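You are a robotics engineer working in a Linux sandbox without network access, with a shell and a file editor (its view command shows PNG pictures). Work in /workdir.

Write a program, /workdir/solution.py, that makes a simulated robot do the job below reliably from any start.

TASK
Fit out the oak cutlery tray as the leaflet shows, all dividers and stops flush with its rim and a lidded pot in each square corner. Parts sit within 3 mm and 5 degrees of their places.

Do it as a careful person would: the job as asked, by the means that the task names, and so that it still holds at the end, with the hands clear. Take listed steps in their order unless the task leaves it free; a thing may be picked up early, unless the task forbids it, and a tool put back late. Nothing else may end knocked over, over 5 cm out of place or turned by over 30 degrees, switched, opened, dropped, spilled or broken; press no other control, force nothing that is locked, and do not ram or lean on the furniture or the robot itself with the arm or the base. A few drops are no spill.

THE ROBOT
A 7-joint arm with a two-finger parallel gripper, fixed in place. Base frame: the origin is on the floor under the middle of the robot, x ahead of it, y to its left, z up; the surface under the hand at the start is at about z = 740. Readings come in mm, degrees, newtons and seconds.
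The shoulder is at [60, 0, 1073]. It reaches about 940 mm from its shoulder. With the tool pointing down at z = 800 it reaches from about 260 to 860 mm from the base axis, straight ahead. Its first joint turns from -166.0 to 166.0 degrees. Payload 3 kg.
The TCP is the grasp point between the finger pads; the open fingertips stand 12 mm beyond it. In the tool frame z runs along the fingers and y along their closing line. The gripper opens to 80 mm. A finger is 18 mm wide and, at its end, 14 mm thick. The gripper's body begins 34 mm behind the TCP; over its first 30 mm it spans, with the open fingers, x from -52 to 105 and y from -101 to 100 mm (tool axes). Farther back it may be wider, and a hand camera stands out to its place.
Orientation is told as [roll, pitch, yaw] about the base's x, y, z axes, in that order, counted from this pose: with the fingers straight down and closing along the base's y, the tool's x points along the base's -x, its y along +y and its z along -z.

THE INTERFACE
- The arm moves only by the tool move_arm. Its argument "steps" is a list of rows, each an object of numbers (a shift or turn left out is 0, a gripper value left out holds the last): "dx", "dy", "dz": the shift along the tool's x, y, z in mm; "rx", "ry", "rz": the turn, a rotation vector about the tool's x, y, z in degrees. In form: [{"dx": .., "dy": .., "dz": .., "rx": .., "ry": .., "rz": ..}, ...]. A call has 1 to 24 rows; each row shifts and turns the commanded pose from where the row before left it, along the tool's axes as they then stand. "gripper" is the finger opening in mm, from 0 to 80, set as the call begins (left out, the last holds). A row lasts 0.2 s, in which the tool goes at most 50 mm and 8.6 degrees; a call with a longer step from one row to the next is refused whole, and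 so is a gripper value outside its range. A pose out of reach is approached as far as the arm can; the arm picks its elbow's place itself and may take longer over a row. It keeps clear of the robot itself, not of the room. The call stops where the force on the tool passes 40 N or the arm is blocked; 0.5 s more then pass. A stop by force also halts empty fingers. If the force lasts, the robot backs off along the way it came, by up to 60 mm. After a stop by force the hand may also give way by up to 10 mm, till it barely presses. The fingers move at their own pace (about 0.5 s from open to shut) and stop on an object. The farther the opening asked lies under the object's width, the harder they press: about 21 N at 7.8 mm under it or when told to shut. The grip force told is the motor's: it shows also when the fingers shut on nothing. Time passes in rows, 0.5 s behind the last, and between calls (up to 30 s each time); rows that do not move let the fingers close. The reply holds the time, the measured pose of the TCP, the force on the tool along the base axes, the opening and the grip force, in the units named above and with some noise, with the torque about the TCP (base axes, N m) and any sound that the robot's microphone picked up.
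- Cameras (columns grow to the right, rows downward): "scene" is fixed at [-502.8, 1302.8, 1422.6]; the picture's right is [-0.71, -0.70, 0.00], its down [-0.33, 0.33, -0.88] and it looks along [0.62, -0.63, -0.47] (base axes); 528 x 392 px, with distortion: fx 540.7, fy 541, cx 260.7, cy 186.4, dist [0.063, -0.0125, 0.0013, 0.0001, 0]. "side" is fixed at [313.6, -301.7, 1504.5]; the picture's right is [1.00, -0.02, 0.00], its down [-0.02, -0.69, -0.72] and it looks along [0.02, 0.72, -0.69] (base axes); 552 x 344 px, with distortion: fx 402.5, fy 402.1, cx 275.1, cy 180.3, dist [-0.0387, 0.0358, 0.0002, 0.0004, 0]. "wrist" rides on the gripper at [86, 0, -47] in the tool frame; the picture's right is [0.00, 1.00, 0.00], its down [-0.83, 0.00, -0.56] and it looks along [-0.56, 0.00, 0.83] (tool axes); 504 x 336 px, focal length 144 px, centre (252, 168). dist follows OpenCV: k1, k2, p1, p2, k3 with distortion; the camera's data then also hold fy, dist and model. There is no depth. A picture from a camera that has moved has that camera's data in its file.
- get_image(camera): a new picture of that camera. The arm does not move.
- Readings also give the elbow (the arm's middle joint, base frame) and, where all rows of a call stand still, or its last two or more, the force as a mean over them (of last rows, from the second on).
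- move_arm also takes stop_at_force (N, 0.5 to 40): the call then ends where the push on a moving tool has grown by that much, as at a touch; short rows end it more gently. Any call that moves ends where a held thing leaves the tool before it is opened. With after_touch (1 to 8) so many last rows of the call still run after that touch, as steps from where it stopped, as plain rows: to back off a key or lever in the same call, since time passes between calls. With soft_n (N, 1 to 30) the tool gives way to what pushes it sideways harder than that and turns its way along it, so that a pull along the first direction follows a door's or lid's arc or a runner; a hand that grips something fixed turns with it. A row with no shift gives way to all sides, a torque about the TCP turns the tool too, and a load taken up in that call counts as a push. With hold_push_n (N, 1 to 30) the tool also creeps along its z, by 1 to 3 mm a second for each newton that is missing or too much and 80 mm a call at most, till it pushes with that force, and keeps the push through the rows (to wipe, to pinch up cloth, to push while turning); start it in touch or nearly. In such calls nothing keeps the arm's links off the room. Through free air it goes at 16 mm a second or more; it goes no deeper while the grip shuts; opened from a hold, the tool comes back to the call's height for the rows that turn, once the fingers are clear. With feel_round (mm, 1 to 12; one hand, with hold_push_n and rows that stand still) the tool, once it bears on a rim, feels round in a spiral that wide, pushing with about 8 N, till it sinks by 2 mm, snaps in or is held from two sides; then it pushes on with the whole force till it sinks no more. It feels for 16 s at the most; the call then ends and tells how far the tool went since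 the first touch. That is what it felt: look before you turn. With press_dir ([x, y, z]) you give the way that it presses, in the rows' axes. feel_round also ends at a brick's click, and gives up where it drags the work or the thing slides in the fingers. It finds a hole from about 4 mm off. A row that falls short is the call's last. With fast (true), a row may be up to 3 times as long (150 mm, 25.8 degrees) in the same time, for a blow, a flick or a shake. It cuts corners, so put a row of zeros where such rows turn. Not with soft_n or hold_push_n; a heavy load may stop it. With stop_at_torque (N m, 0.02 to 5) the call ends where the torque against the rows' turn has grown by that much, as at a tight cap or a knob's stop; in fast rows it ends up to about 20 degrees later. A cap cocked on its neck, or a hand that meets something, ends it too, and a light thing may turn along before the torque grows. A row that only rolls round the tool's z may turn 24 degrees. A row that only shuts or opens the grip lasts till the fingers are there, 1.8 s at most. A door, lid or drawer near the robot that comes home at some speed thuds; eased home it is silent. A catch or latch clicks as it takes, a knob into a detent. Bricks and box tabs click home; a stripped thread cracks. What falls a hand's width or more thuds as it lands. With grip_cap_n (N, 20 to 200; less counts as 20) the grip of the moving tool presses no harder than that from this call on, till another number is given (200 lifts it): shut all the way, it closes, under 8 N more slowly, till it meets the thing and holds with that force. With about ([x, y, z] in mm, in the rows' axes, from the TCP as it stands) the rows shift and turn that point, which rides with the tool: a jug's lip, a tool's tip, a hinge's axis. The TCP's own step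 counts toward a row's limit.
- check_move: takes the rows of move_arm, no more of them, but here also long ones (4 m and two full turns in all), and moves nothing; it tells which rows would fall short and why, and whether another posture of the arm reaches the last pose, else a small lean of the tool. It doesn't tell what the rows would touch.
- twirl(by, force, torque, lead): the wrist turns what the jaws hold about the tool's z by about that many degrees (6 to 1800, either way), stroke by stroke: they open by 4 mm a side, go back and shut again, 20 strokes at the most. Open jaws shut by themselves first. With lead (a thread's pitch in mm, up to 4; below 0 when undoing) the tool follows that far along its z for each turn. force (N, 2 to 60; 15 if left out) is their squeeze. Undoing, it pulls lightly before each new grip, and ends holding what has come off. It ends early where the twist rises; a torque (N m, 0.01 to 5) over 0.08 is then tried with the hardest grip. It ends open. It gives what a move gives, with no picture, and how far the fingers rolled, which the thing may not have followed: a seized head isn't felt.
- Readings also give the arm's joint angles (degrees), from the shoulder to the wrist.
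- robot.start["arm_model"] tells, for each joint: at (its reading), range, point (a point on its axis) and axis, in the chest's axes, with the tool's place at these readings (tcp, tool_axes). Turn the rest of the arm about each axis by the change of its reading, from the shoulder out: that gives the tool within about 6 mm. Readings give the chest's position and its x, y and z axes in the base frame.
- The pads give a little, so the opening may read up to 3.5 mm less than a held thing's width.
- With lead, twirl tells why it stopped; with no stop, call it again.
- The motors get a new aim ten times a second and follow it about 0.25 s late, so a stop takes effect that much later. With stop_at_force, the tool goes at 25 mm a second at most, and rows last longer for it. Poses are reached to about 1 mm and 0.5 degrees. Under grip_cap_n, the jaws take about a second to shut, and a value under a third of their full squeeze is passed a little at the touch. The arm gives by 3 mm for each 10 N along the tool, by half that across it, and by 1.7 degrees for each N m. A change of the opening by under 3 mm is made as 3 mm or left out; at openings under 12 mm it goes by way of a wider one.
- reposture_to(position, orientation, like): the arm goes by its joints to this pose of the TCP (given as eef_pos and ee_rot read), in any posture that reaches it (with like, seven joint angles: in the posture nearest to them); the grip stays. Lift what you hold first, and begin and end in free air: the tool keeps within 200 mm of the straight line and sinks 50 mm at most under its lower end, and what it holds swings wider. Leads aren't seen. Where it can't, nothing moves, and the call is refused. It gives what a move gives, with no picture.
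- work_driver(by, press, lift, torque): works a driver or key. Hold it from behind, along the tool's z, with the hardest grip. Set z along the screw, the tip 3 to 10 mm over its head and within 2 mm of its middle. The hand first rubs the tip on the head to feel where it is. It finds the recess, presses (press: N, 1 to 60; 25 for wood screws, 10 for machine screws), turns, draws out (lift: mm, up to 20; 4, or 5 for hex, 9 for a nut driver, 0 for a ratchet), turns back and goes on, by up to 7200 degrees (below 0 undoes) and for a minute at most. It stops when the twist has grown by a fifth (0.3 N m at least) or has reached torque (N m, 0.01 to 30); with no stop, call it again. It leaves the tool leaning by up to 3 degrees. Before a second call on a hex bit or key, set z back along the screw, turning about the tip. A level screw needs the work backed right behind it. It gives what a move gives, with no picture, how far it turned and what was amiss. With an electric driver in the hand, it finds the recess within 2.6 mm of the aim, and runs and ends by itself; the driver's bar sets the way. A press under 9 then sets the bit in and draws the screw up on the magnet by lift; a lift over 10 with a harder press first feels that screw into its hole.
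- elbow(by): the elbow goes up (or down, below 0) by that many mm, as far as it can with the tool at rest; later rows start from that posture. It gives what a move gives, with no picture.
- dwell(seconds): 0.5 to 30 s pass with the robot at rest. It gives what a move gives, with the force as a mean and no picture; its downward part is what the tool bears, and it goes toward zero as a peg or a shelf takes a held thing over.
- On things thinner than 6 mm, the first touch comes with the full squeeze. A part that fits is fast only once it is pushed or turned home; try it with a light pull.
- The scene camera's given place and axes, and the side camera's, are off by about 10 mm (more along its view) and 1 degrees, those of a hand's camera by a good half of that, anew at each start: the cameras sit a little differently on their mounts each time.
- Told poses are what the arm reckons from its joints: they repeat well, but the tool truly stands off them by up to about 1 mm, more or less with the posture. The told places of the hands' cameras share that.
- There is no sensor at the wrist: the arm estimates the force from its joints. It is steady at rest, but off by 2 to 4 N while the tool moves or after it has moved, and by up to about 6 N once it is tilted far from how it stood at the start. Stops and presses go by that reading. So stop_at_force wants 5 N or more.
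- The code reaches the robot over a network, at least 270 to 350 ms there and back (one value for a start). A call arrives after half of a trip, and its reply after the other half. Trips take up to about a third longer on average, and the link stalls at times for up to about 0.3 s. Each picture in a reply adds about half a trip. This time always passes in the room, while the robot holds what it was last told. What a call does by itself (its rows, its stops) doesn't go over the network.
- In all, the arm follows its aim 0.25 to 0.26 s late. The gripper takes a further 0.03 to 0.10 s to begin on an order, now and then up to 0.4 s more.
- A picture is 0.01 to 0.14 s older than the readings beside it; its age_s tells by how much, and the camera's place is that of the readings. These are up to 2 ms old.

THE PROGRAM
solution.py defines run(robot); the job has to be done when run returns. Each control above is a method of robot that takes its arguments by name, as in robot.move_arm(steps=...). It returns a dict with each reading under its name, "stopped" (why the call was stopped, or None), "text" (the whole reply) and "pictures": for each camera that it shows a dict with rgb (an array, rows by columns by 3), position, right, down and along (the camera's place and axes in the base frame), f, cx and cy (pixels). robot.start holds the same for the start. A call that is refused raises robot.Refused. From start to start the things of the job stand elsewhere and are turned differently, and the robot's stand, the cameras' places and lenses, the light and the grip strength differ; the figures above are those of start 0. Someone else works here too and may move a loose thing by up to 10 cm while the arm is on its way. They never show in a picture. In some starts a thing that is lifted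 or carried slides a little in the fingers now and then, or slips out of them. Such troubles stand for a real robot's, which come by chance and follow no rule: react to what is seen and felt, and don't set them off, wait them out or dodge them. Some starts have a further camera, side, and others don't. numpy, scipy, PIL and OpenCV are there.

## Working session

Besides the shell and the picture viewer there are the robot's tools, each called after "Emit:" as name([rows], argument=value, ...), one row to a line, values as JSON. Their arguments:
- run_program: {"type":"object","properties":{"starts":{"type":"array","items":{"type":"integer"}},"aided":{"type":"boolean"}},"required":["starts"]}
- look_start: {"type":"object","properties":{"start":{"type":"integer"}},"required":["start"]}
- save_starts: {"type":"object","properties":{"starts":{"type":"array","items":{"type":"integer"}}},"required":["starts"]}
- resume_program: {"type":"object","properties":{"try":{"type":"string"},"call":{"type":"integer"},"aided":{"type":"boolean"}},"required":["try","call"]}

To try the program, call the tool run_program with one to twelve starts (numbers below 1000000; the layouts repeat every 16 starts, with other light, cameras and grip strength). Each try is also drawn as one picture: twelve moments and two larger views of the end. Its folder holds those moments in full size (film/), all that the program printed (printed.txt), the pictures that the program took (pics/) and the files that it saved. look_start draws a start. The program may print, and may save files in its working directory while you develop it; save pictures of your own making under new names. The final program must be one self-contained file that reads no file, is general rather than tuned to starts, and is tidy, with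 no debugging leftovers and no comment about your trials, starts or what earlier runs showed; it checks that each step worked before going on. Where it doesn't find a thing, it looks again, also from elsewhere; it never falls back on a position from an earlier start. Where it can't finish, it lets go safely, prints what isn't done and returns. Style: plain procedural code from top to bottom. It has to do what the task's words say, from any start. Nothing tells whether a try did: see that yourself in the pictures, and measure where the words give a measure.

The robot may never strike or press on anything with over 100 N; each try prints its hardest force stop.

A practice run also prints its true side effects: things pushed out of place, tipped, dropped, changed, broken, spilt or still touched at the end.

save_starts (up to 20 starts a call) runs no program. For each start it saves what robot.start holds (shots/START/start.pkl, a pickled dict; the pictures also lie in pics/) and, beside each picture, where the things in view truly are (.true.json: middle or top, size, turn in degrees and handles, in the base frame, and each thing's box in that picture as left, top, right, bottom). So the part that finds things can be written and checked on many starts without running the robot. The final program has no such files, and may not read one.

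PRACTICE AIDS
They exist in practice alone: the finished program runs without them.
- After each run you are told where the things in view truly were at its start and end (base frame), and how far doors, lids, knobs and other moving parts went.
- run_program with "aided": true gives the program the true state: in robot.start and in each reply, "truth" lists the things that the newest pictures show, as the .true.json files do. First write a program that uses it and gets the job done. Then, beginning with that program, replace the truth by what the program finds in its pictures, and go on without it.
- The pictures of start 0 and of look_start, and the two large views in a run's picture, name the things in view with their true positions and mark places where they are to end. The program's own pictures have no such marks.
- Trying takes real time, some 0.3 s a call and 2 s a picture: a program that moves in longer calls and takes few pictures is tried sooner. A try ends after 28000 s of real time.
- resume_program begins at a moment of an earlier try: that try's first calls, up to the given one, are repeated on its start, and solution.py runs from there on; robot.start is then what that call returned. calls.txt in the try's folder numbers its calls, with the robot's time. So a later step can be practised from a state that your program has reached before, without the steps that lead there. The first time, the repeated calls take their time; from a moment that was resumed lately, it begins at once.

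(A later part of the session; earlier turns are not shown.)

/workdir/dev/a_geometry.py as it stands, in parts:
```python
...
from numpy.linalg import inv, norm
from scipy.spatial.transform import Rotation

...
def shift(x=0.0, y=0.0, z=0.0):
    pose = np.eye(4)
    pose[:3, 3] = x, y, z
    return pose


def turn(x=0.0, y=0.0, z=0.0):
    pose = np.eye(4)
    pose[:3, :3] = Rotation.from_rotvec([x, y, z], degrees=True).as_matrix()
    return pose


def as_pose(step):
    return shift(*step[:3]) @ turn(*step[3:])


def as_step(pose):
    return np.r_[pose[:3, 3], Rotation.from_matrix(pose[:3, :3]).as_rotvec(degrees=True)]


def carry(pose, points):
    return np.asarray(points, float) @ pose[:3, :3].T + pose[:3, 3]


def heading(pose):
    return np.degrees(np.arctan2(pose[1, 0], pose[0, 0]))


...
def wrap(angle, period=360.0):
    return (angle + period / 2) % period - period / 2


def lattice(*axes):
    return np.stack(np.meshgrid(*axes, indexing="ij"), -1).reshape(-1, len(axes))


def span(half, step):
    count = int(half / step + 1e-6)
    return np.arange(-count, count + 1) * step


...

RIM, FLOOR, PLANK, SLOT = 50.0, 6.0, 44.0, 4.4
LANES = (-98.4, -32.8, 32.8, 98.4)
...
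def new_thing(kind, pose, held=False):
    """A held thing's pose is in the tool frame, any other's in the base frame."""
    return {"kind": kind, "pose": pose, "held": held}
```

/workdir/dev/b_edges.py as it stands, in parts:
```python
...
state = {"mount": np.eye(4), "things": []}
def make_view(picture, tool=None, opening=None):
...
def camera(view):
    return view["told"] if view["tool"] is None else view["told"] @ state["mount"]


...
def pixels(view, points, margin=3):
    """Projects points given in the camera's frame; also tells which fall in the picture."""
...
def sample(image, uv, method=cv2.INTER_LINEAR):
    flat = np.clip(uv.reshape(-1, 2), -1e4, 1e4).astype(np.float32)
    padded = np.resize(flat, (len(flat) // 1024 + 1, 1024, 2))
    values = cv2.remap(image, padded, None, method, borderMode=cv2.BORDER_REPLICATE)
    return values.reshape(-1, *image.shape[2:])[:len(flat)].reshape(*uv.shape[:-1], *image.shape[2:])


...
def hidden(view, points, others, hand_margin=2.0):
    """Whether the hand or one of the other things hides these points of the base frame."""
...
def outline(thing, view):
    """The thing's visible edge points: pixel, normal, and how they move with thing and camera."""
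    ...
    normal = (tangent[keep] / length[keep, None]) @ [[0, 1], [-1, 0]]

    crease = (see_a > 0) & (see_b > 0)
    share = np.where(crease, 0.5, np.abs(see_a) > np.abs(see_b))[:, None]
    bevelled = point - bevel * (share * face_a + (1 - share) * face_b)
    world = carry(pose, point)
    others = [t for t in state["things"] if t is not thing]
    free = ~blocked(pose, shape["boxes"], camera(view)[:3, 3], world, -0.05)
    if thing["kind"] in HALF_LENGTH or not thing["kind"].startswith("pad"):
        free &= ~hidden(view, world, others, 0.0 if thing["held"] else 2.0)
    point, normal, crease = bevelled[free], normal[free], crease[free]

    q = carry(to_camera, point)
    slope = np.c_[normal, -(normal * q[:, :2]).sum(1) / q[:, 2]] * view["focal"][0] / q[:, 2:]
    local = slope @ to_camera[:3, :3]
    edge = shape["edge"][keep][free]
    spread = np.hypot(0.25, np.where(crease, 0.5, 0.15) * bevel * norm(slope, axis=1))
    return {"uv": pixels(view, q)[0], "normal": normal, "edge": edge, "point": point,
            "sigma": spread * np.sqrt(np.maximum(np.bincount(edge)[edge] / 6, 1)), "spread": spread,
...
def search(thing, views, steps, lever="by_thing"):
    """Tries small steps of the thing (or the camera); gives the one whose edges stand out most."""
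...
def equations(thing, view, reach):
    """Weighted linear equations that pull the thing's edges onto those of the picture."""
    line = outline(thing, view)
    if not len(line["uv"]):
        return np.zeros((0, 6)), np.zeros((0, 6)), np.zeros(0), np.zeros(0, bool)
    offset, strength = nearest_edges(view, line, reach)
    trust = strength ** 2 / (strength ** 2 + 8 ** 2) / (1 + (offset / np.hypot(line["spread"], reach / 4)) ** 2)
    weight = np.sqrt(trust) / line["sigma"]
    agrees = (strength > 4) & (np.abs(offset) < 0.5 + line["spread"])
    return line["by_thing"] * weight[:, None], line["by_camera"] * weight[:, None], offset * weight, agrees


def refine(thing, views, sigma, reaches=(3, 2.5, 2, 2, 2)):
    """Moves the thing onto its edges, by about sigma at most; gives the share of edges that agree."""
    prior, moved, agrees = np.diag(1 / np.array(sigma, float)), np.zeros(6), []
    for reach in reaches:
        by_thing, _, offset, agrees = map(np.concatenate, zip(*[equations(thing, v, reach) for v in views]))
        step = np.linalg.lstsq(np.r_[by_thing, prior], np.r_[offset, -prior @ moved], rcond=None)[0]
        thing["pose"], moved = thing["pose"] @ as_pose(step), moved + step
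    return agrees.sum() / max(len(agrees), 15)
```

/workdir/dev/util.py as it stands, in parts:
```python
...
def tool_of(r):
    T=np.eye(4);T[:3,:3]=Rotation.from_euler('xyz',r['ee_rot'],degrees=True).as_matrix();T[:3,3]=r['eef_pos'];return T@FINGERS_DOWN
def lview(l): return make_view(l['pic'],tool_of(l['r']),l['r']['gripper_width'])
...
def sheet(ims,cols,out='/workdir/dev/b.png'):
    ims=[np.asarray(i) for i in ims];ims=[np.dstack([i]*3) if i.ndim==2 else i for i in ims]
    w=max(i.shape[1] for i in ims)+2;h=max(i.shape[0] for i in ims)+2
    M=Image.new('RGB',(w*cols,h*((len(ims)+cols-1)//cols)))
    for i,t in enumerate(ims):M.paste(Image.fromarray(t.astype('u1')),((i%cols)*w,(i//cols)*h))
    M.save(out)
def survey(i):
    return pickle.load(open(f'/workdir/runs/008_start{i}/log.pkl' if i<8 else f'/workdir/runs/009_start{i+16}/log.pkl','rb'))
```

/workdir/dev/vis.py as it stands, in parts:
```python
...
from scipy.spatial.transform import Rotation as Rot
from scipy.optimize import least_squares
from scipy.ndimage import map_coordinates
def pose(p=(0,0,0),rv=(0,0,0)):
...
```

View /workdir/dev/b.png

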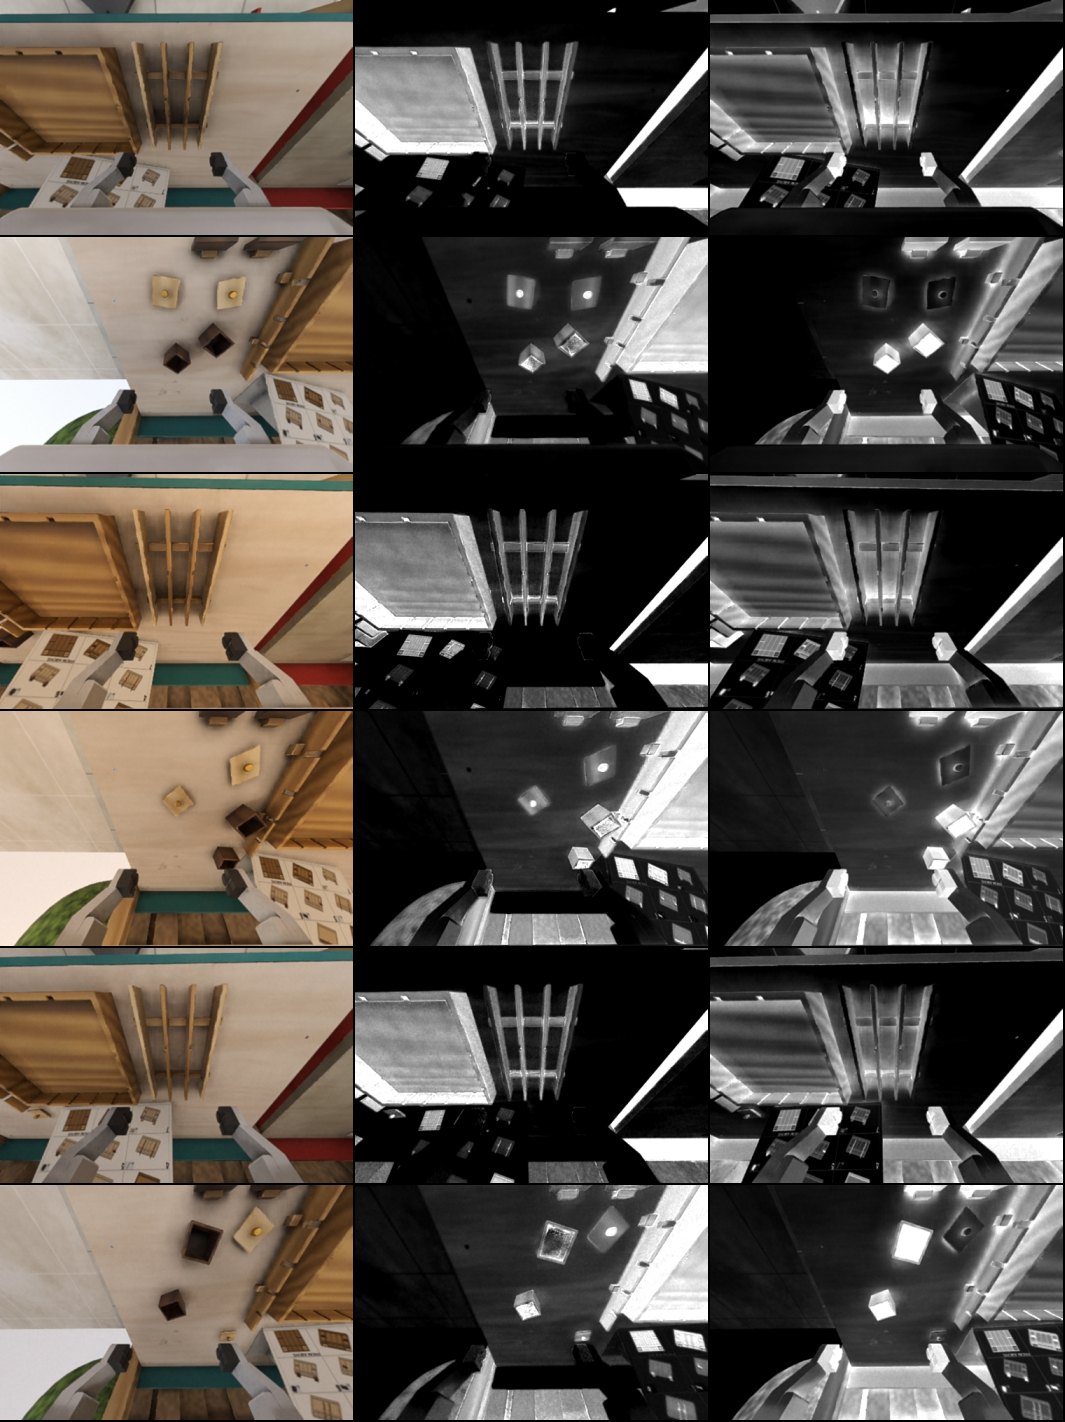

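```bash
cd /workdir/dev; python3 - <<'E'
s=open('b_edges.py').read()
s=s.replace('''    if thing["kind"] in HALF_LENGTH or not thing["kind"].startswith("pad"):
        free &= ~hidden(view, world, others, 0.0 if thing["held"] else 2.0)
''','''    free &= ~hidden(view, world, others, 0.0 if thing["held"] else 2.0)
''')
open('b_edges.py','w').write(s)
E
cat > c_find.py <<'E'

# ---------------------------------------------------------------- finding things


def colours(view, points, hand_margin=6.0, others=()):
    """Warmth and brightness (both logarithmic) at these points, and which of them are in sight."""
    uv, seen = pixels(view, carry(inv(camera(view)), points))
    seen[seen] = ~hidden(view, points[seen], others, hand_margin)
    logs = np.log(sample(view["rgb"], uv) + 4)
    return logs[:, 0] - logs[:, 2], logs[:, 1], seen


def plan_points(frame, half_x, half_y, cell):
    xs, ys = span(half_x, cell), span(half_y, cell)
    return carry(frame, lattice(xs, ys, [0.0])), (len(xs), len(ys))


def rectangles(value, points, cell, size, ring, angles):
    """For each cell of a plan, how well a rectangle around it stands out from its border, and at what angle."""
    offsets = span(norm(size) / 2 + 1.5 * ring, cell)
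    grid, best = lattice(offsets, offsets), np.full(value.shape, -np.inf, np.float32)
    best_angle = np.zeros(value.shape)
    for angle in angles:
        beyond = (np.abs(grid @ turn(z=angle)[:2, :2]) - np.array(size) / 2).max(1)
        inner = np.clip(0.5 - beyond / cell, 0, 1)
        border = np.clip(0.5 - (beyond - ring) / cell, 0, 1) - inner
        kernel = (inner / inner.sum() - border / border.sum()).reshape(len(offsets), -1)
        score = cv2.filter2D(value.astype(np.float32), -1, kernel.astype(np.float32), borderType=cv2.BORDER_CONSTANT)
        best_angle[score > best] = angle
        best = np.maximum(best, score)
    return best.ravel(), best_angle.ravel()


def peaks(score, points, count, apart):
    score, found = score.copy(), []
    for _ in range(count):
        found.append(score.argmax())
        score[norm(points - points[found[-1]], axis=1) < apart] = -np.inf
    return found


def guess_trays(views, table, count):
    """The likeliest poses of the tray, as the most oak-coloured rectangles within the arm's reach."""
    points, size = plan_points(shift(z=table + 35), 1000, 1000, 8)
    total, sights = np.zeros(len(points)), np.zeros(len(points))
    for view in views:
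        warmth, _, seen = colours(view, points, 12.0)
        neutral = np.percentile(np.log((view["rgb"][..., 0] + 4) / (view["rgb"][..., 2] + 4)), 30)
        total += seen * np.clip((warmth - neutral - 0.45) / 0.25, -1, 1)
        sights += seen
    value = (total / np.maximum(sights, 1) * np.minimum(sights / min(len(views), 2), 1)).reshape(size)
    score, angle = rectangles(value, points, 8, (342, 282), 24, np.arange(0, 180, 3))
    score += cv2.blur(value, (25, 25)).ravel()
    score[np.abs(norm(points[:, :2], axis=1) - 580) > 280] = -np.inf
    return [shift(*points[i, :2], table) @ turn(z=angle[i]) for i in peaks(score, points, count, 150)]


def steps_of(x=(0,), y=(0,), z=(0,), roll=(0,), pitch=(0,), yaw=(0,)):
    return lattice(x, y, z, roll, pitch, yaw).astype(float)


def fit_tray(tray, views, wide):
    """Fits the tray's edges from a guess that is up to about `wide` off."""
    for half in (wide, wide / 3):
        xy, z = span(half, half / 7), span(half / 2, half / 4)
        tray["pose"] = tray["pose"] @ as_pose(search(tray, views, steps_of(xy, xy, z, yaw=span(half / 5, half / 20))))
    return refine(tray, views, (5, 5, 5, 1, 1, 1))


def calibrate(tray, views, table, reaches):
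    """Fits the hand camera's mount together with the tray."""
    for reach in reaches:
        by_thing, by_camera, offset, _ = map(np.concatenate, zip(*[equations(tray, v, reach) for v in views]))
        level = as_step(turn(z=-heading(tray["pose"])) @ tray["pose"])
        now = np.r_[0, 0, level[2] - table, level[3:5], 0, as_step(state["mount"])]
        prior = 1 / np.array([1e3, 1e3, 0.5, 0.1, 0.1, 1e3, 8, 8, 8, 1, 1, 1])
        step = np.linalg.lstsq(np.r_[np.c_[by_thing, by_camera], np.diag(prior)], np.r_[offset, -prior * now], rcond=None)[0]
        tray["pose"], state["mount"] = tray["pose"] @ as_pose(step[:6]), state["mount"] @ as_pose(step[6:])
E
cat > t.py <<'E'
from util import *
import time
for i in range(16):
    L=survey(i); r=L[0]['r']; T=shift(*L[0]['T'])@turn(z=L[0]['yaw'])
    state['mount']=np.eye(4)
    vs={k:make_view(p,tool_of(r) if k=='wrist' else None,80) for k,p in r['pictures'].items()}
    out=[]
    t0=time.time()
    for sel in (['wrist','scene'],['wrist','scene','side']):
        g=guess_trays([vs[k] for k in sel],740,1)[0]; e=inv(T)@g; out+=[e[0,3],e[1,3],wrap(heading(e),180)]
    v=lview(L[1]); g=guess_trays([v],740,1)[0]; e=inv(T)@g; out+=[e[0,3],e[1,3],wrap(heading(e),180)]
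    if abs(heading(e))>90: g=g@turn(z=180)
    tray=new_thing('tray',g); a=fit_tray(tray,[v],28); e=inv(T)@tray['pose']
    print(i,np.round(out),round(a,2),as_step(e),round(time.time()-t0,1))
E
python3 t.py
```

```text
0 [ 15. -12.   0.  54.  -7. -90.   3.  10.   0.] 0.93 [ 3.72  7.35 -8.04 -0.18 -0.4   0.27] 1.2
1 [-38. -15. -90. 114. -15. -90.  10.   9.   0.] 0.76 [ 5.44  0.95  1.22 -0.42 -0.78 -0.08] 1.0
2 [-37.  -5. -90. -37.  -5. -90.  -3.   7.   0.] 0.89 [-0.04  3.95 -5.72  0.13 -0.26  0.31] 1.1
3 [ 48. -10. -90. -94. -16. -90.  -3.   7.   0.] 0.94 [-0.52  0.39 -5.   -0.15  0.03 -0.36] 1.3
4 [-36.  -3.  90. -36.   8.  90.  -2.   8.   0.] 0.94 [  2.76   8.77 -16.85   0.01   0.08   0.06] 1.2
5 [  2.   0.  -3. -26.  -5. -84.   2.   0.   0.] 0.92 [ 3.65 -4.43 -2.49 -0.72 -0.18 -0.26] 1.0
6 [-226.  -15.    0.  110.    1.  -90. -226.   -7.    6.] 0.49 [-203.32   -9.61   -0.6    -0.73   -0.93    1.18] 1.2
7 [ 37. -12. -90. -31. -12. -90.  -2.   5.   0.] 0.95 [-1.85 -0.53  3.53 -0.5  -0.66 -0.77] 1.0
8 [-36.  -0. -90.  95.   5. -90.   4.  -6.   0.] 0.64 [ 7.21 -6.63 -9.84  1.05  0.16  0.05] 0.8
9 [-74.   4.   0. 119.  27. -90.  -6.   4.   0.] 0.93 [-4.17 -3.9   0.59  0.11  0.35  0.09] 0.9
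10 [102.  23. -90.  46.  23. -87.   6.   7.   0.] 0.93 [  5.02   2.5  -11.45   0.34  -0.83  -0.55] 1.0
11 [10.  5.  0.  2.  5.  0.  2.  5.  0.] 0.71 [-1.65  7.7  -7.18 -0.62  0.11  0.15] 1.0
12 [110.  -5. -90. -48.  -5. -90.   3.  12.   0.] 0.95 [  5.54  12.98 -11.05   0.52  -0.26  -0.39] 0.9
13 [ -2.  11.   0. -47. -12.  87.   4.   5.   0.] 0.91 [ 1.98  0.54  4.39 -0.01  0.18  0.52] 0.9
14 [ 27.  18. -90. -47.  24. -90.  49.  18. -90.] 0.63 [ 29.48  23.16  17.3    0.77  -0.49 -90.42] 1.0
15 [ 100.  -12.  -90. -103.  -12.  -90.   -7.    5.    0.] 0.63 [-10.62   4.36  -5.18   1.39   0.25  -0.05] 0.8
```

```bash
cd /workdir/dev; cat > t.py <<'E'
from util import *
for i in range(16):
    L=survey(i); r=L[0]['r']; T=shift(*L[0]['T'])@turn(z=L[0]['yaw'])
    out=[]
    for v in [lview(L[1]),make_view(r['pictures']['scene']),make_view(r['pictures']['side'])]:
        neutral = np.percentile(np.log((v["rgb"][..., 0] + 4) / (v["rgb"][..., 2] + 4)), 30)
        w,b,s=colours(v,plan_points(T@shift(z=40),150,120,5)[0])
        w2,b2,s2=colours(v,plan_points(T@shift(0,-165),350,8,4)[0]) 
        w3,b3,s3=colours(v,plan_points(T@shift(480,50),40,150,4)[0])
        out+=[neutral,*(np.percentile(w[s],[10,50])-neutral if s.any() else (9,9)),np.median(w3[s3])-neutral if s3.any() else 9]
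    print(i,np.array(out))
E
python3 t.py
```

```text
0 [0.1  0.56 0.66 0.09 0.17 0.62 0.67 0.15 0.08 0.68 0.74 0.11]
1 [0.1  0.52 0.63 0.04 0.09 0.68 0.78 0.08 0.04 0.63 0.71 0.09]
2 [0.28 0.55 0.68 0.06 0.23 0.58 0.7  0.   0.16 0.65 0.73 0.11]
3 [0.18 0.53 0.63 0.1  0.09 0.68 0.81 0.09 0.05 0.54 0.62 0.09]
4 [0.14 0.57 0.68 0.07 0.11 0.51 0.63 0.1  0.02 0.59 0.66 0.09]
5 [0.21 0.56 0.67 0.05 0.28 0.61 0.74 0.04 0.16 0.71 0.8  0.13]
6 [0.22 0.42 0.54 0.01 0.09 0.56 0.66 0.09 0.13 0.54 0.65 0.08]
7 [0.36 0.57 0.66 0.02 0.26 0.61 0.73 0.02 0.16 0.64 0.7  0.11]
8 [0.21 0.56 0.63 0.05 0.12 0.66 0.75 0.38 0.05 0.59 0.65 0.09]
9 [0.12 0.54 0.62 0.03 0.04 0.48 0.6  0.09 0.13 0.62 0.67 0.1 ]
10 [ 0.1   0.49  0.66  0.09  0.03  0.59  0.7   0.12 -0.02  0.56  0.65  0.11]
11 [0.18 0.51 0.6  0.03 0.15 0.61 0.79 0.1  0.1  0.58 0.65 0.1 ]
12 [0.04 0.53 0.66 0.12 0.13 0.69 0.81 0.24 0.08 0.63 0.71 0.15]
13 [0.2  0.58 0.68 0.09 0.14 0.61 0.71 0.08 0.14 0.66 0.77 0.11]
14 [0.13 0.51 0.6  0.03 0.14 0.51 0.58 0.06 0.04 0.64 0.7  0.1 ]
15 [0.22 0.58 0.69 0.3  0.25 0.6  0.71 0.08 0.16 0.54 0.58 0.13]
```

```bash
cd /workdir/dev; python3 - <<'E'
s=open('c_find.py').read()
s=s.replace("(warmth - neutral - 0.45) / 0.25","(warmth - neutral - 0.3) / 0.15")
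s=s.replace("peaks(score, points, count, 150)","peaks(score, points, count, 45)")
s=s.replace('''    return refine(tray, views, (5, 5, 5, 1, 1, 1))
''','''    return refine(tray, views, (10, 10, 10, 2, 2, 2), (4, 4, 3, 3, 2, 2, 2))
''')
open('c_find.py','w').write(s)
E
cat > t.py <<'E'
from util import *
import time
for i in range(16):
    L=survey(i); r=L[0]['r']; T=shift(*L[0]['T'])@turn(z=L[0]['yaw'])
    state['mount']=np.eye(4)
    vs={k:make_view(p,tool_of(r) if k=='wrist' else None,80) for k,p in r['pictures'].items()}
    out=[]
    t0=time.time()
    for sel in (['wrist','scene'],['wrist','scene','side']):
        g=guess_trays([vs[k] for k in sel],740,1)[0]; e=inv(T)@g; out+=[e[0,3],e[1,3],wrap(heading(e),180)]
    v=lview(L[1]); res=[]
    for g in guess_trays([v],740,3):
      for f in (0,180):
        tray=new_thing('tray',g@turn(z=f)); a=fit_tray(tray,[v],28); e=inv(T)@tray['pose']
        res.append((round(a,2),as_step(e)))
    k=np.argmax([r[0] for r in res])
    print(i,np.round(out),[r[0] for r in res],res[k][1],round(time.time()-t0,1))
E
python3 t.py | sed 's/np.float64//g'
```

```text
0 [ 15. -12.  78.  54.   5. -90.] [(0.89), (0.93), (0.57), (0.62), (0.67), (0.65)] [ 3.73  7.35 -8.05 -0.18 -0.4   0.26] 1.4
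1 [-214.  -63.    6.  114.  -15.  -90.] [(0.73), (0.75), (0.44), (0.48), (0.56), (0.56)] [ 5.44  0.95  1.19 -0.42 -0.8  -0.08] 1.4
2 [-37.  -5. -90. -37.  -5. -90.] [(0.85), (0.89), (0.58), (0.61), (0.41), (0.43)] [-0.04  3.95 -5.72  0.13 -0.26  0.31] 1.5
3 [ 37. -10. -90.  59. -10. -90.] [(0.89), (0.93), (0.57), (0.73), (0.67), (0.67)] [-0.51  0.41 -5.01 -0.14  0.04 -0.35] 1.4
4 [-30.   3.  87.  49.  14.  90.] [(0.9), (0.93), (0.55), (0.61), (0.55), (0.55)] [  2.84   8.77 -16.85   0.01   0.14   0.06] 1.3
5 [-60.  -5. -90.  42.  -5. -90.] [(0.88), (0.92), (0.6), (0.62), (0.6), (0.59)] [ 3.7  -4.43 -2.5  -0.72 -0.15 -0.27] 1.2
6 [-234.  -15.    0.  110.    1.  -90.] [(0.59), (0.59), (0.59), (0.62), (0.92), (0.95)] [ 5.64 -7.19  7.44  0.26 -0.14 -0.25] 1.3
7 [ 49. -12. -90. -31. -12. -90.] [(0.66), (0.65), (0.91), (0.96), (0.55), (0.55)] [-1.86 -0.54  3.53 -0.51 -0.68 -0.77] 1.2
8 [-41.  -6. -90. -41.   5. -90.] [(0.64), (0.67), (0.58), (0.57), (0.58), (0.59)] [ 6.69 -6.72 -9.46  0.98  0.22  0.14] 1.2
9 [-17.   4.   3. 119.  15. -90.] [(0.92), (0.93), (0.66), (0.66), (0.64), (0.69)] [-4.21 -3.93  0.61  0.1   0.34  0.11] 1.3
10 [110.  23. -90. 102.  23. -90.] [(0.92), (0.93), (0.53), (0.53), (0.7), (0.69)] [  4.95   2.51 -11.45   0.35  -0.93  -0.54] 1.2
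11 [10.  5.  3. 10. -3.  0.] [(0.69), (0.72), (0.62), (0.61), (0.57), (0.57)] [ 9.33  7.61 -7.05 -0.55 -0.27 -0.04] 1.3
12 [116.   1. -87. 110.  -5. -90.] [(0.91), (0.95), (0.64), (0.66), (0.66), (0.67)] [  5.51  12.97 -11.05   0.51  -0.3   -0.39] 1.3
13 [ 44.  -0. -90. 100. -12. -90.] [(0.65), (0.63), (0.63), (0.59), (0.58), (0.55)] [ 42.98 -11.96 -13.59   0.18   0.15  90.48] 1.4
14 [ 38.  18.  87. -41.  18. -90.] [(0.62), (0.61), (0.61), (0.59), (0.48), (0.46)] [-35.62 -19.74 -12.54  -0.55   0.1   89.72] 1.3
15 [112. -12. -90. 112. -12. -90.] [(0.83), (0.88), (0.52), (0.54), (0.58), (0.59)] [-5.07  2.41  1.99 -0.34  0.3  -0.01] 1.3
```

```bash
cd /workdir/dev; python3 - <<'E'
s=open('b_edges.py').read()
s=s.replace('''    agrees = (strength > 4) & (np.abs(offset) < 0.5 + line["spread"])
    return line["by_thing"] * weight[:, None], line["by_camera"] * weight[:, None], offset * weight, agrees
''','''    support = strength / (strength + 8) * np.exp(-(offset / (0.5 + line["spread"])) ** 2)
    return line["by_thing"] * weight[:, None], line["by_camera"] * weight[:, None], offset * weight, support
''')
s=s.replace("np.zeros(0), np.zeros(0, bool)","np.zeros(0), np.zeros(0)")
s=s.replace('gives the share of edges that agree.','gives how well the pictures bear them out (0 to 1).')
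s=s.replace("prior, moved, agrees =","prior, moved, support =").replace("offset, agrees = map","offset, support = map").replace("return agrees.sum() / max(len(agrees), 15)","return support.sum() / max(len(support), 15)")
open('b_edges.py','w').write(s)
s=open('c_find.py').read()
a=s.index("    total, sights =");b=s.index("    score, angle = rect")
s=s[:a]+'''    value, sights = np.ones(len(points)), np.zeros(len(points))
    for view in views:
        warmth, _, seen = colours(view, points, 12.0)
        neutral = np.percentile(np.log((view["rgb"][..., 0] + 4) / (view["rgb"][..., 2] + 4)), 30)
        value[seen] = np.clip((warmth[seen] - neutral - 0.3) / 0.15, -1, value[seen])
        sights += seen
    value = (np.maximum(value, -1) * np.minimum(sights / min(len(views), 2), 1)).reshape(size)
'''+s[b:]
a=s.index("    for half in (wide");b=s.index("def calibrate")
s=s[:a]+'''    for half in (wide, wide / 2):
        xy = span(half, half / 8)
        steps = steps_of(xy, xy, span(half * 0.7, half / 8), yaw=span(half / 8, half / 32))
        tray["pose"] = tray["pose"] @ as_pose(search(tray, views, steps))
        support = refine(tray, views, (10, 10, 10, 2, 2, 2), (4, 3, 3, 2, 2))
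    return support


'''+s[b:]
open('c_find.py','w').write(s)
E
cat > t.py <<'E'
from util import *
import time
for i in range(16):
    L=survey(i); r=L[0]['r']; T=shift(*L[0]['T'])@turn(z=L[0]['yaw'])
    state['mount']=np.eye(4)
    vs={k:make_view(p,tool_of(r) if k=='wrist' else None,80) for k,p in r['pictures'].items()}
    out=[]
    t0=time.time()
    for sel in (['wrist','scene'],['wrist','scene','side']):
        g=guess_trays([vs[k] for k in sel],740,1)[0]; e=inv(T)@g; out+=[e[0,3],e[1,3],wrap(heading(e),180)]
    v=lview(L[1]); res=[]
    for g in guess_trays([v,lview(L[3]),lview(L[8])],740,2):
      e=inv(T)@g; out+=[e[0,3],e[1,3],wrap(heading(e),180)]
      for f in (0,180):
        tray=new_thing('tray',g@turn(z=f)); a=fit_tray(tray,[v],24); e=inv(T)@tray['pose']
        res.append((round(a,2),as_step(e)))
    k=np.argmax([r[0] for r in res])
    print(i,np.round(out)[:9],[r[0] for r in res],res[k][1],round(time.time()-t0,1))
E
python3 t.py | sed 's/np.float64//g'
```

```text
0 [  3. -12.   0.  20.  -7.   0.   3.  10.   0.] [(0.65), (0.67), (0.44), (0.42)] [ 3.74  7.34 -8.05 -0.18 -0.4   0.26] 1.9
1 [-38. -15. -90. 114.   1. -90.   2.   1.   0.] [(0.46), (0.48), (0.38), (0.37)] [ 5.44  0.94  1.19 -0.43 -0.8  -0.08] 1.8
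2 [-37.   7. -90.   8.  -5.   0.   8.   7.   0.] [(0.6), (0.62), (0.47), (0.48)] [-0.04  3.96 -5.72  0.13 -0.26  0.31] 1.8
3 [ 37. -10. -90.   8.   7.   0.   3.   1.   0.] [(0.71), (0.73), (0.43), (0.43)] [-0.43  0.43 -5.02 -0.13  0.09 -0.36] 1.8
4 [-36.  20.  -3.  15.  14.   3.  10.   8.   0.] [(0.65), (0.68), (0.48), (0.47)] [  2.79   8.77 -16.86   0.01   0.1    0.06] 1.9
5 [ 8. -5.  0.  8. -5.  0. 13.  0.  0.] [(0.6), (0.62), (0.4), (0.42)] [ 3.69 -4.43 -2.5  -0.73 -0.16 -0.27] 1.8
6 [-226.  -15.    0.  -26.   -7.    0.   46.   25.  -90.] [(0.51), (0.5), (0.73), (0.76)] [ 5.63 -7.19  7.44  0.26 -0.14 -0.24] 2.2
7 [ 37. -24. -90.   3.  -1.   0.   9.   5.   0.] [(0.65), (0.68), (0.42), (0.43)] [-1.87 -0.54  3.53 -0.51 -0.68 -0.77] 1.7
8 [-7. -6.  0. -2. -0.  0.  4. -6.  0.] [(0.62), (0.65), (0.41), (0.41)] [ 2.54 -8.48 -4.15 -1.13  0.01 -0.13] 1.8
9 [-17.   4.   0.  90.  10.   0.  -0.  -2.   0.] [(0.73), (0.73), (0.47), (0.46)] [  -4.16   -3.89    0.62   -0.56    0.19 -179.89] 1.8
10 [30. -1. -3. 14. 15.  3.  6. -1.  0.] [(0.66), (0.67), (0.52), (0.53)] [  4.92   2.51 -11.46   0.34  -0.96  -0.54] 1.7
11 [ 10.  -3.   0.  10. -11.   0.  10.  -3.   0.] [(0.64), (0.68), (0.44), (0.42)] [ 3.63 -1.66  2.48 -0.31 -0.34 -0.22] 2.1
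12 [ 59. -10. -90.  59. -21. -90.   3.  12.   0.] [(0.63), (0.67), (0.44), (0.44)] [  5.54  12.98 -11.07   0.52  -0.27  -0.39] 2.2
13 [ 10.  11.   0. -19.  -6.  -3.   4.   5.   0.] [(0.62), (0.65), (0.4), (0.39)] [ 1.96  0.54  4.38 -0.01  0.17  0.52] 2.3
14 [ 32.   1. -90.  32.  12. -90.  49.  18. -90.] [(0.43), (0.42), (0.59), (0.62)] [ 5.67 -7.71  6.6  -0.56 -0.17 -0.39] 2.1
15 [72.  5. -3.  4. -6.  3.  4.  5.  0.] [(0.54), (0.56), (0.41), (0.4)] [-5.04  2.41  1.99 -0.34  0.32 -0.01] 2.0
```

```bash
cd /workdir/dev; cat > t.py <<'E'
from util import *
ims=[]
for i in (6,14,1):
    L=survey(i); T=shift(*L[0]['T'])@turn(z=L[0]['yaw'])
    for z in (35,50):
        points,size=plan_points(T@shift(z=z),500,300,2)
        value=np.ones(len(points))
        for view in [lview(L[k]) for k in (1,3,8)]:
            warmth, _, seen = colours(view, points, 12.0)
            neutral = np.percentile(np.log((view["rgb"][..., 0] + 4) / (view["rgb"][..., 2] + 4)), 30)
            value[seen] = np.clip((warmth[seen] - neutral - 0.3) / 0.15, -1, value[seen])
        ims.append((value.reshape(size).T[::-1]+1)*127)
sheet(ims,2)
E
python3 t.py
```

```text
(no output)
```

View /workdir/dev/b.png

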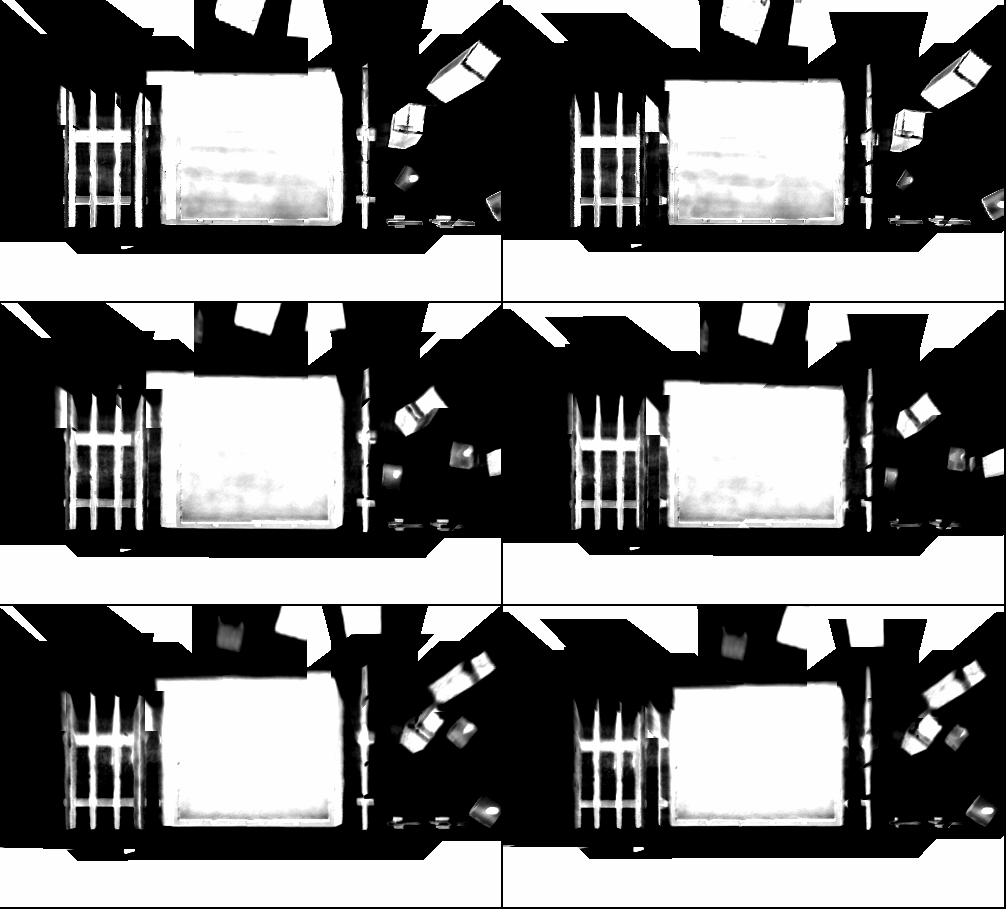

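```bash
cd /workdir/dev; python3 - <<'E'
s=open('c_find.py').read()
s=s.replace("shift(z=table + 35)","shift(z=table + RIM + 5)")
s=s.replace("    score += cv2.blur(value, (25, 25)).ravel()\n","")
s=s.replace("np.maximum(value, -1) *","value *")
open('c_find.py','w').write(s)
E
cat > t.py <<'E'
from util import *
import time
for i in range(16):
    L=survey(i); r=L[0]['r']; T=shift(*L[0]['T'])@turn(z=L[0]['yaw'])
    state['mount']=np.eye(4)
    vs={k:make_view(p,tool_of(r) if k=='wrist' else None,80) for k,p in r['pictures'].items()}
    out=[]
    t0=time.time()
    for sel in (['wrist','scene'],['wrist','scene','side']):
        g=guess_trays([vs[k] for k in sel],740,1)[0]; e=inv(T)@g; out+=[e[0,3],e[1,3],wrap(heading(e),180)]
    v=lview(L[1]); res=[]
    for g in guess_trays([v,lview(L[3]),lview(L[8])],740,1):
      e=inv(T)@g; out+=[e[0,3],e[1,3],wrap(heading(e),180)]
      tray=new_thing('tray',g@turn(z=180*(abs(heading(e))>90))); a=fit_tray(tray,[v],24); e=inv(T)@tray['pose']
    # hand-eye from single fits
    views=[lview(L[k]) for k in (1,2,5,9,4,8)]
    P=tray['pose'].copy()
    for n in range(1,len(views)+1):
        if n>1:
            own=new_thing('tray',tray['pose'].copy()); s=fit_tray(own,[views[n-1]],24 if n<=3 else 8)
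        if n==1: calibrate(tray,views[:1],740,(2,2,2))
        else:
            pass
    print(i,np.round(out)[:9],round(a,2),as_step(e),round(time.time()-t0,1))
E
python3 t.py | sed 's/np.float64//g'
```

```text
0 [ -2. -18.   0.  37. -12.   0.  20.   5.   0.] 0.67 [ 3.73  7.34 -8.06 -0.18 -0.4   0.26] 2.1
1 [-54. -47. -90.  58. -23.   0.  10.   1.   0.] 0.48 [ 5.43  0.94  1.2  -0.43 -0.8  -0.08] 2.0
2 [ -9. -10.   3.  20. -16.   0.   8.  -5.   3.] 0.62 [-0.04  3.96 -5.72  0.13 -0.26  0.31] 2.0
3 [  8. -16.   0.   3.   1.   0.  14.   1.   0.] 0.73 [-0.52  0.39 -5.   -0.16  0.02 -0.36] 1.9
4 [-137.   20.    0.   21.    8.    3.   21.    8.    0.] 0.68 [  2.79   8.77 -16.86   0.01   0.1    0.06] 1.9
5 [ 47. -11.  -3.  47. -22.   0.   8.  -5.   0.] 0.62 [ 3.69 -4.43 -2.5  -0.73 -0.16 -0.27] 1.9
6 [-42. -15.   0. -34. -15.   0.   6.  -7.   0.] 0.76 [ 5.63 -7.19  7.44  0.26 -0.15 -0.24] 2.0
7 [ 37. -58. -90.   3. -24.  -3.   3.  -1.   0.] 0.68 [-1.87 -0.54  3.53 -0.51 -0.68 -0.77] 2.1
8 [-13. -12.   0.  21. -12.   0.  10. -12.   0.] 0.65 [ 2.54 -8.48 -4.15 -1.13  0.   -0.13] 2.0
9 [-23.  -2.   0. 113.  -2.   0.   5.  -7.   0.] 0.74 [-4.11 -3.91  0.6   0.1   0.4   0.09] 1.9
10 [38. -1.  0. -2.  7.  0. 22. -1.  0.] 0.67 [  4.91   2.51 -11.45   0.33  -0.96  -0.54] 1.8
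11 [ 34. -75. -90.   2.  -3.   0.  10.  -3.   0.] 0.68 [ 3.63 -1.66  2.48 -0.31 -0.34 -0.22] 2.0
12 [ 65. -27. -87.  37. -10.   0.  20.   7.   3.] 0.66 [  5.53  12.95 -11.04   0.51  -0.26  -0.38] 2.3
13 [  4.  -6.   0.   4. -17.   0.  10.  -0.   0.] 0.65 [ 1.98  0.55  4.38 -0.    0.17  0.52] 2.5
14 [ 10. -10.  -3.  -2. -10.   0.  10. -10.   0.] 0.62 [ 5.67 -7.71  6.6  -0.56 -0.17 -0.4 ] 2.4
15 [55. -0. -3.  4. -6.  3. -2. -0.  0.] 0.56 [-5.04  2.41  1.99 -0.34  0.32 -0.01] 2.6
```

```bash
cd /workdir/dev; python3 - <<'E'
s=open('a_geometry.py').read()
s=s.replace("from scipy.spatial.transform","from scipy.optimize import least_squares\nfrom scipy.spatial.transform")
s=s.replace("RIM, FLOOR, PLANK, SLOT =","TABLE = 740.0\nRIM, FLOOR, PLANK, SLOT =")
open('a_geometry.py','w').write(s)
s=open('c_find.py').read()
s=s.replace("def guess_trays(views, table, count)","def guess_trays(views, count)").replace("table + RIM","TABLE + RIM").replace(", table) @",", TABLE) @")
s=s[:s.index("def calibrate")]+'''def calibrate(tray, views):
    """Fits the hand camera's mount together with the tray, which is seen from several sides."""
    own = [new_thing("tray", tray["pose"]) for _ in views]
    for thing, view in zip(own, views):
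        fit_tray(thing, [view], 28)
    sights = [inv(camera(view)) @ thing["pose"] for thing, view in zip(own, views)]
    level = shift(*tray["pose"][:2, 3], TABLE) @ turn(z=heading(tray["pose"]))

    def misfit(p):
        to_tray = inv(level @ shift(p[0], p[1]) @ turn(z=p[2]))
        gaps = [as_step(to_tray @ view["told"] @ as_pose(p[3:]) @ sight) for view, sight in zip(views, sights)]
        return (np.array(gaps) * [1, 1, 1, 3, 3, 3]).ravel()

    p = least_squares(misfit, least_squares(misfit, np.zeros(9), loss="soft_l1").x, loss="cauchy").x
    tray["pose"], state["mount"] = level @ shift(p[0], p[1]) @ turn(z=p[2]), as_pose(p[3:])
    for reach in (3, 2, 2, 2):
        by_thing, by_camera, offset, support = map(np.concatenate, zip(*[equations(tray, v, reach) for v in views]))
        step = np.linalg.lstsq(np.c_[by_thing[:, [0, 1, 5]], by_camera], offset, rcond=None)[0]
        tray["pose"] = tray["pose"] @ shift(step[0], step[1]) @ turn(z=step[2])
        state["mount"] = state["mount"] @ as_pose(step[3:])
    return support.mean(), (norm(misfit(p).reshape(-1, 6), axis=1) < 4).mean()
'''
open('c_find.py','w').write(s)
E
cat > t.py <<'E'
from util import *
import time
C={}
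for i in range(16):
    L=survey(i); r=L[0]['r']; T=shift(*L[0]['T'])@turn(z=L[0]['yaw'])
    state['mount']=np.eye(4); t0=time.time()
    tray=new_thing('tray',T); fit_tray(tray,[lview(L[1])],24)
    views=[lview(L[k]) for k in (1,2,5,9,8,3)]
    q=calibrate(tray,views)
    fl=new_thing('tray',tray['pose']@turn(z=180))
    def sup(t):
        out=[]
        for v in views:
            p=outline(t,v)['point']; s=equations(t,v,2)[3]
            out+=list(s[(abs(p[:,0])>150)&(abs(p[:,0])<166)&(abs(p[:,1])<100)&(p[:,2]<48)&(p[:,2]>8)])
        return np.mean(out)
    print(i,np.array(q),as_step(state['mount']),as_step(inv(T)@tray['pose'])[[0,1,5]],np.array([sup(tray),sup(fl)]),round(time.time()-t0,1))
    C[i]=(state['mount'],tray['pose'])
pickle.dump(C,open('cal.pkl','wb'))
E
python3 t.py | sed 's/np.float64//g'
```

```text
0 [0.6  0.83] [  4.25  -3.39 -11.35  -0.1   -0.08   0.1 ] [ 0.31 -1.08  0.05] [0.46 0.11] 2.7
1 [0.51 0.83] [ 1.57 -3.1   0.36 -0.15  0.47  0.42] [ 0.64 -0.66 -0.05] [0.42 0.09] 2.7
2 [0.58 0.83] [-2.51 -0.86 -6.79 -0.01  0.17  0.54] [ 0.33 -0.7  -0.03] [0.46 0.1 ] 2.3
3 [0.69 1.  ] [ 0.48  2.15 -4.26 -0.01  0.01 -0.31] [-0.14 -0.1  -0.04] [0.59 0.15] 2.2
4 [0.63 0.83] [  1.28   2.46 -18.67   0.14   0.26  -0.02] [-0.24 -0.42  0.06] [0.53 0.15] 2.0
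5 [0.58 1.  ] [ 4.53  1.84  0.41 -0.49  0.07 -0.37] [-0.38 -0.11  0.04] [0.44 0.11] 2.1
6 [0.7  0.83] [ 3.46  3.46 10.73  0.23  0.29 -0.01] [0.4  0.24 0.02] [0.62 0.13] 2.0
7 [0.62 0.83] [-5.57 -3.48  2.87 -0.25  0.69 -0.45] [ 0.46 -0.48  0.01] [0.55 0.12] 2.0
8 [0.56 0.67] [ 5.63  1.73 -1.67 -0.79  0.04 -0.02] [-3.32 -3.77  0.04] [0.5 0.1] 2.0
9 [0.63 0.83] [-2.05  4.97  3.34  0.33 -0.43 -0.16] [ 0.61 -0.48  0.04] [0.62 0.17] 1.9
10 [0.65 0.67] [ 0.82  6.67 -9.93  0.44  0.6   0.14] [ 0.55 -0.05 -0.09] [0.55 0.13] 1.8
11 [0.61 1.  ] [ 0.87 -0.51  3.39  0.01  0.23  0.11] [ 1.19 -0.2  -0.03] [0.57 0.11] 2.0
12 [0.61 0.83] [  2.61  -2.31 -15.53   0.32   0.56  -0.27] [0.   0.2  0.04] [0.43 0.15] 1.9
13 [0.6  0.83] [ 3.09 -3.54  3.14 -0.07 -0.37  0.4 ] [ 0.55 -0.29 -0.05] [0.51 0.13] 2.1
14 [0.59 0.83] [ 6.51  1.98  9.89 -0.09  0.02 -0.38] [ 0.37 -0.05 -0.02] [0.53 0.11] 1.9
15 [0.54 0.83] [-3.07 -1.04  1.78  0.42 -0.1  -0.3 ] [-0.78  0.49  0.06] [0.47 0.11] 1.7
```

```bash
cd /workdir/dev; cat >> util.py <<'E'
def load(i):
    L=survey(i); m,P=pickle.load(open('/workdir/dev/cal.pkl','rb'))[i]
    state['mount']=m; tray=new_thing('tray',P); state['things']=[tray]
    return L,tray,[lview(l) for l in L[1:]]
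E
cat > t.py <<'E'
from util import *
ims=[]
for i in (13,15,1):
    L,tray,views=load(i); T=tray['pose']
    ring=plan_points(T,240,175,5)[0]; ring=ring[(np.abs(carry(inv(T),ring))[:,:2]>[181,151]).any(1)]
    ws=[];bs=[]
    for v in views:
        w,b,s=colours(v,ring,others=[tray]); ws+=list(w[s]);bs+=list(b[s])
    ws=np.array(ws);bs=np.array(bs)
    w0=np.percentile(ws,25); b0=np.median(bs[ws<np.median(ws)]); print(w0,np.percentile(ws,[10,40,50]),b0)
    row=[]
    for z,kind in ((46,'w'),(10,'w'),(46,'d'),(3,'n')):
        points,size=plan_points(T@shift(80,100,z),540,330,3)
        V=[]
        for view in views:
            w,b,s=colours(view,points)
            x={'w':(w-w0)/.5,'d':(b0-b)/1.2,'n':abs(w-w0)/.15}[kind]
            V.append(np.where(s,x,np.inf))
        V=np.sort(V,0); val=V[0] if kind!='n' else V[0]
        val[np.isinf(val)]=0.5
        row.append(np.clip(val.reshape(size).T[::-1],0,1)*255)
    ims+=row
sheet(ims,4)
E
python3 t.py
```

```text
0.30629683 [0.26 0.36 0.4 ] 4.863963
0.32520914 [0.26 0.39 0.43] 4.8603687
0.18827581 [0.15 0.24 0.29] 4.937969
```

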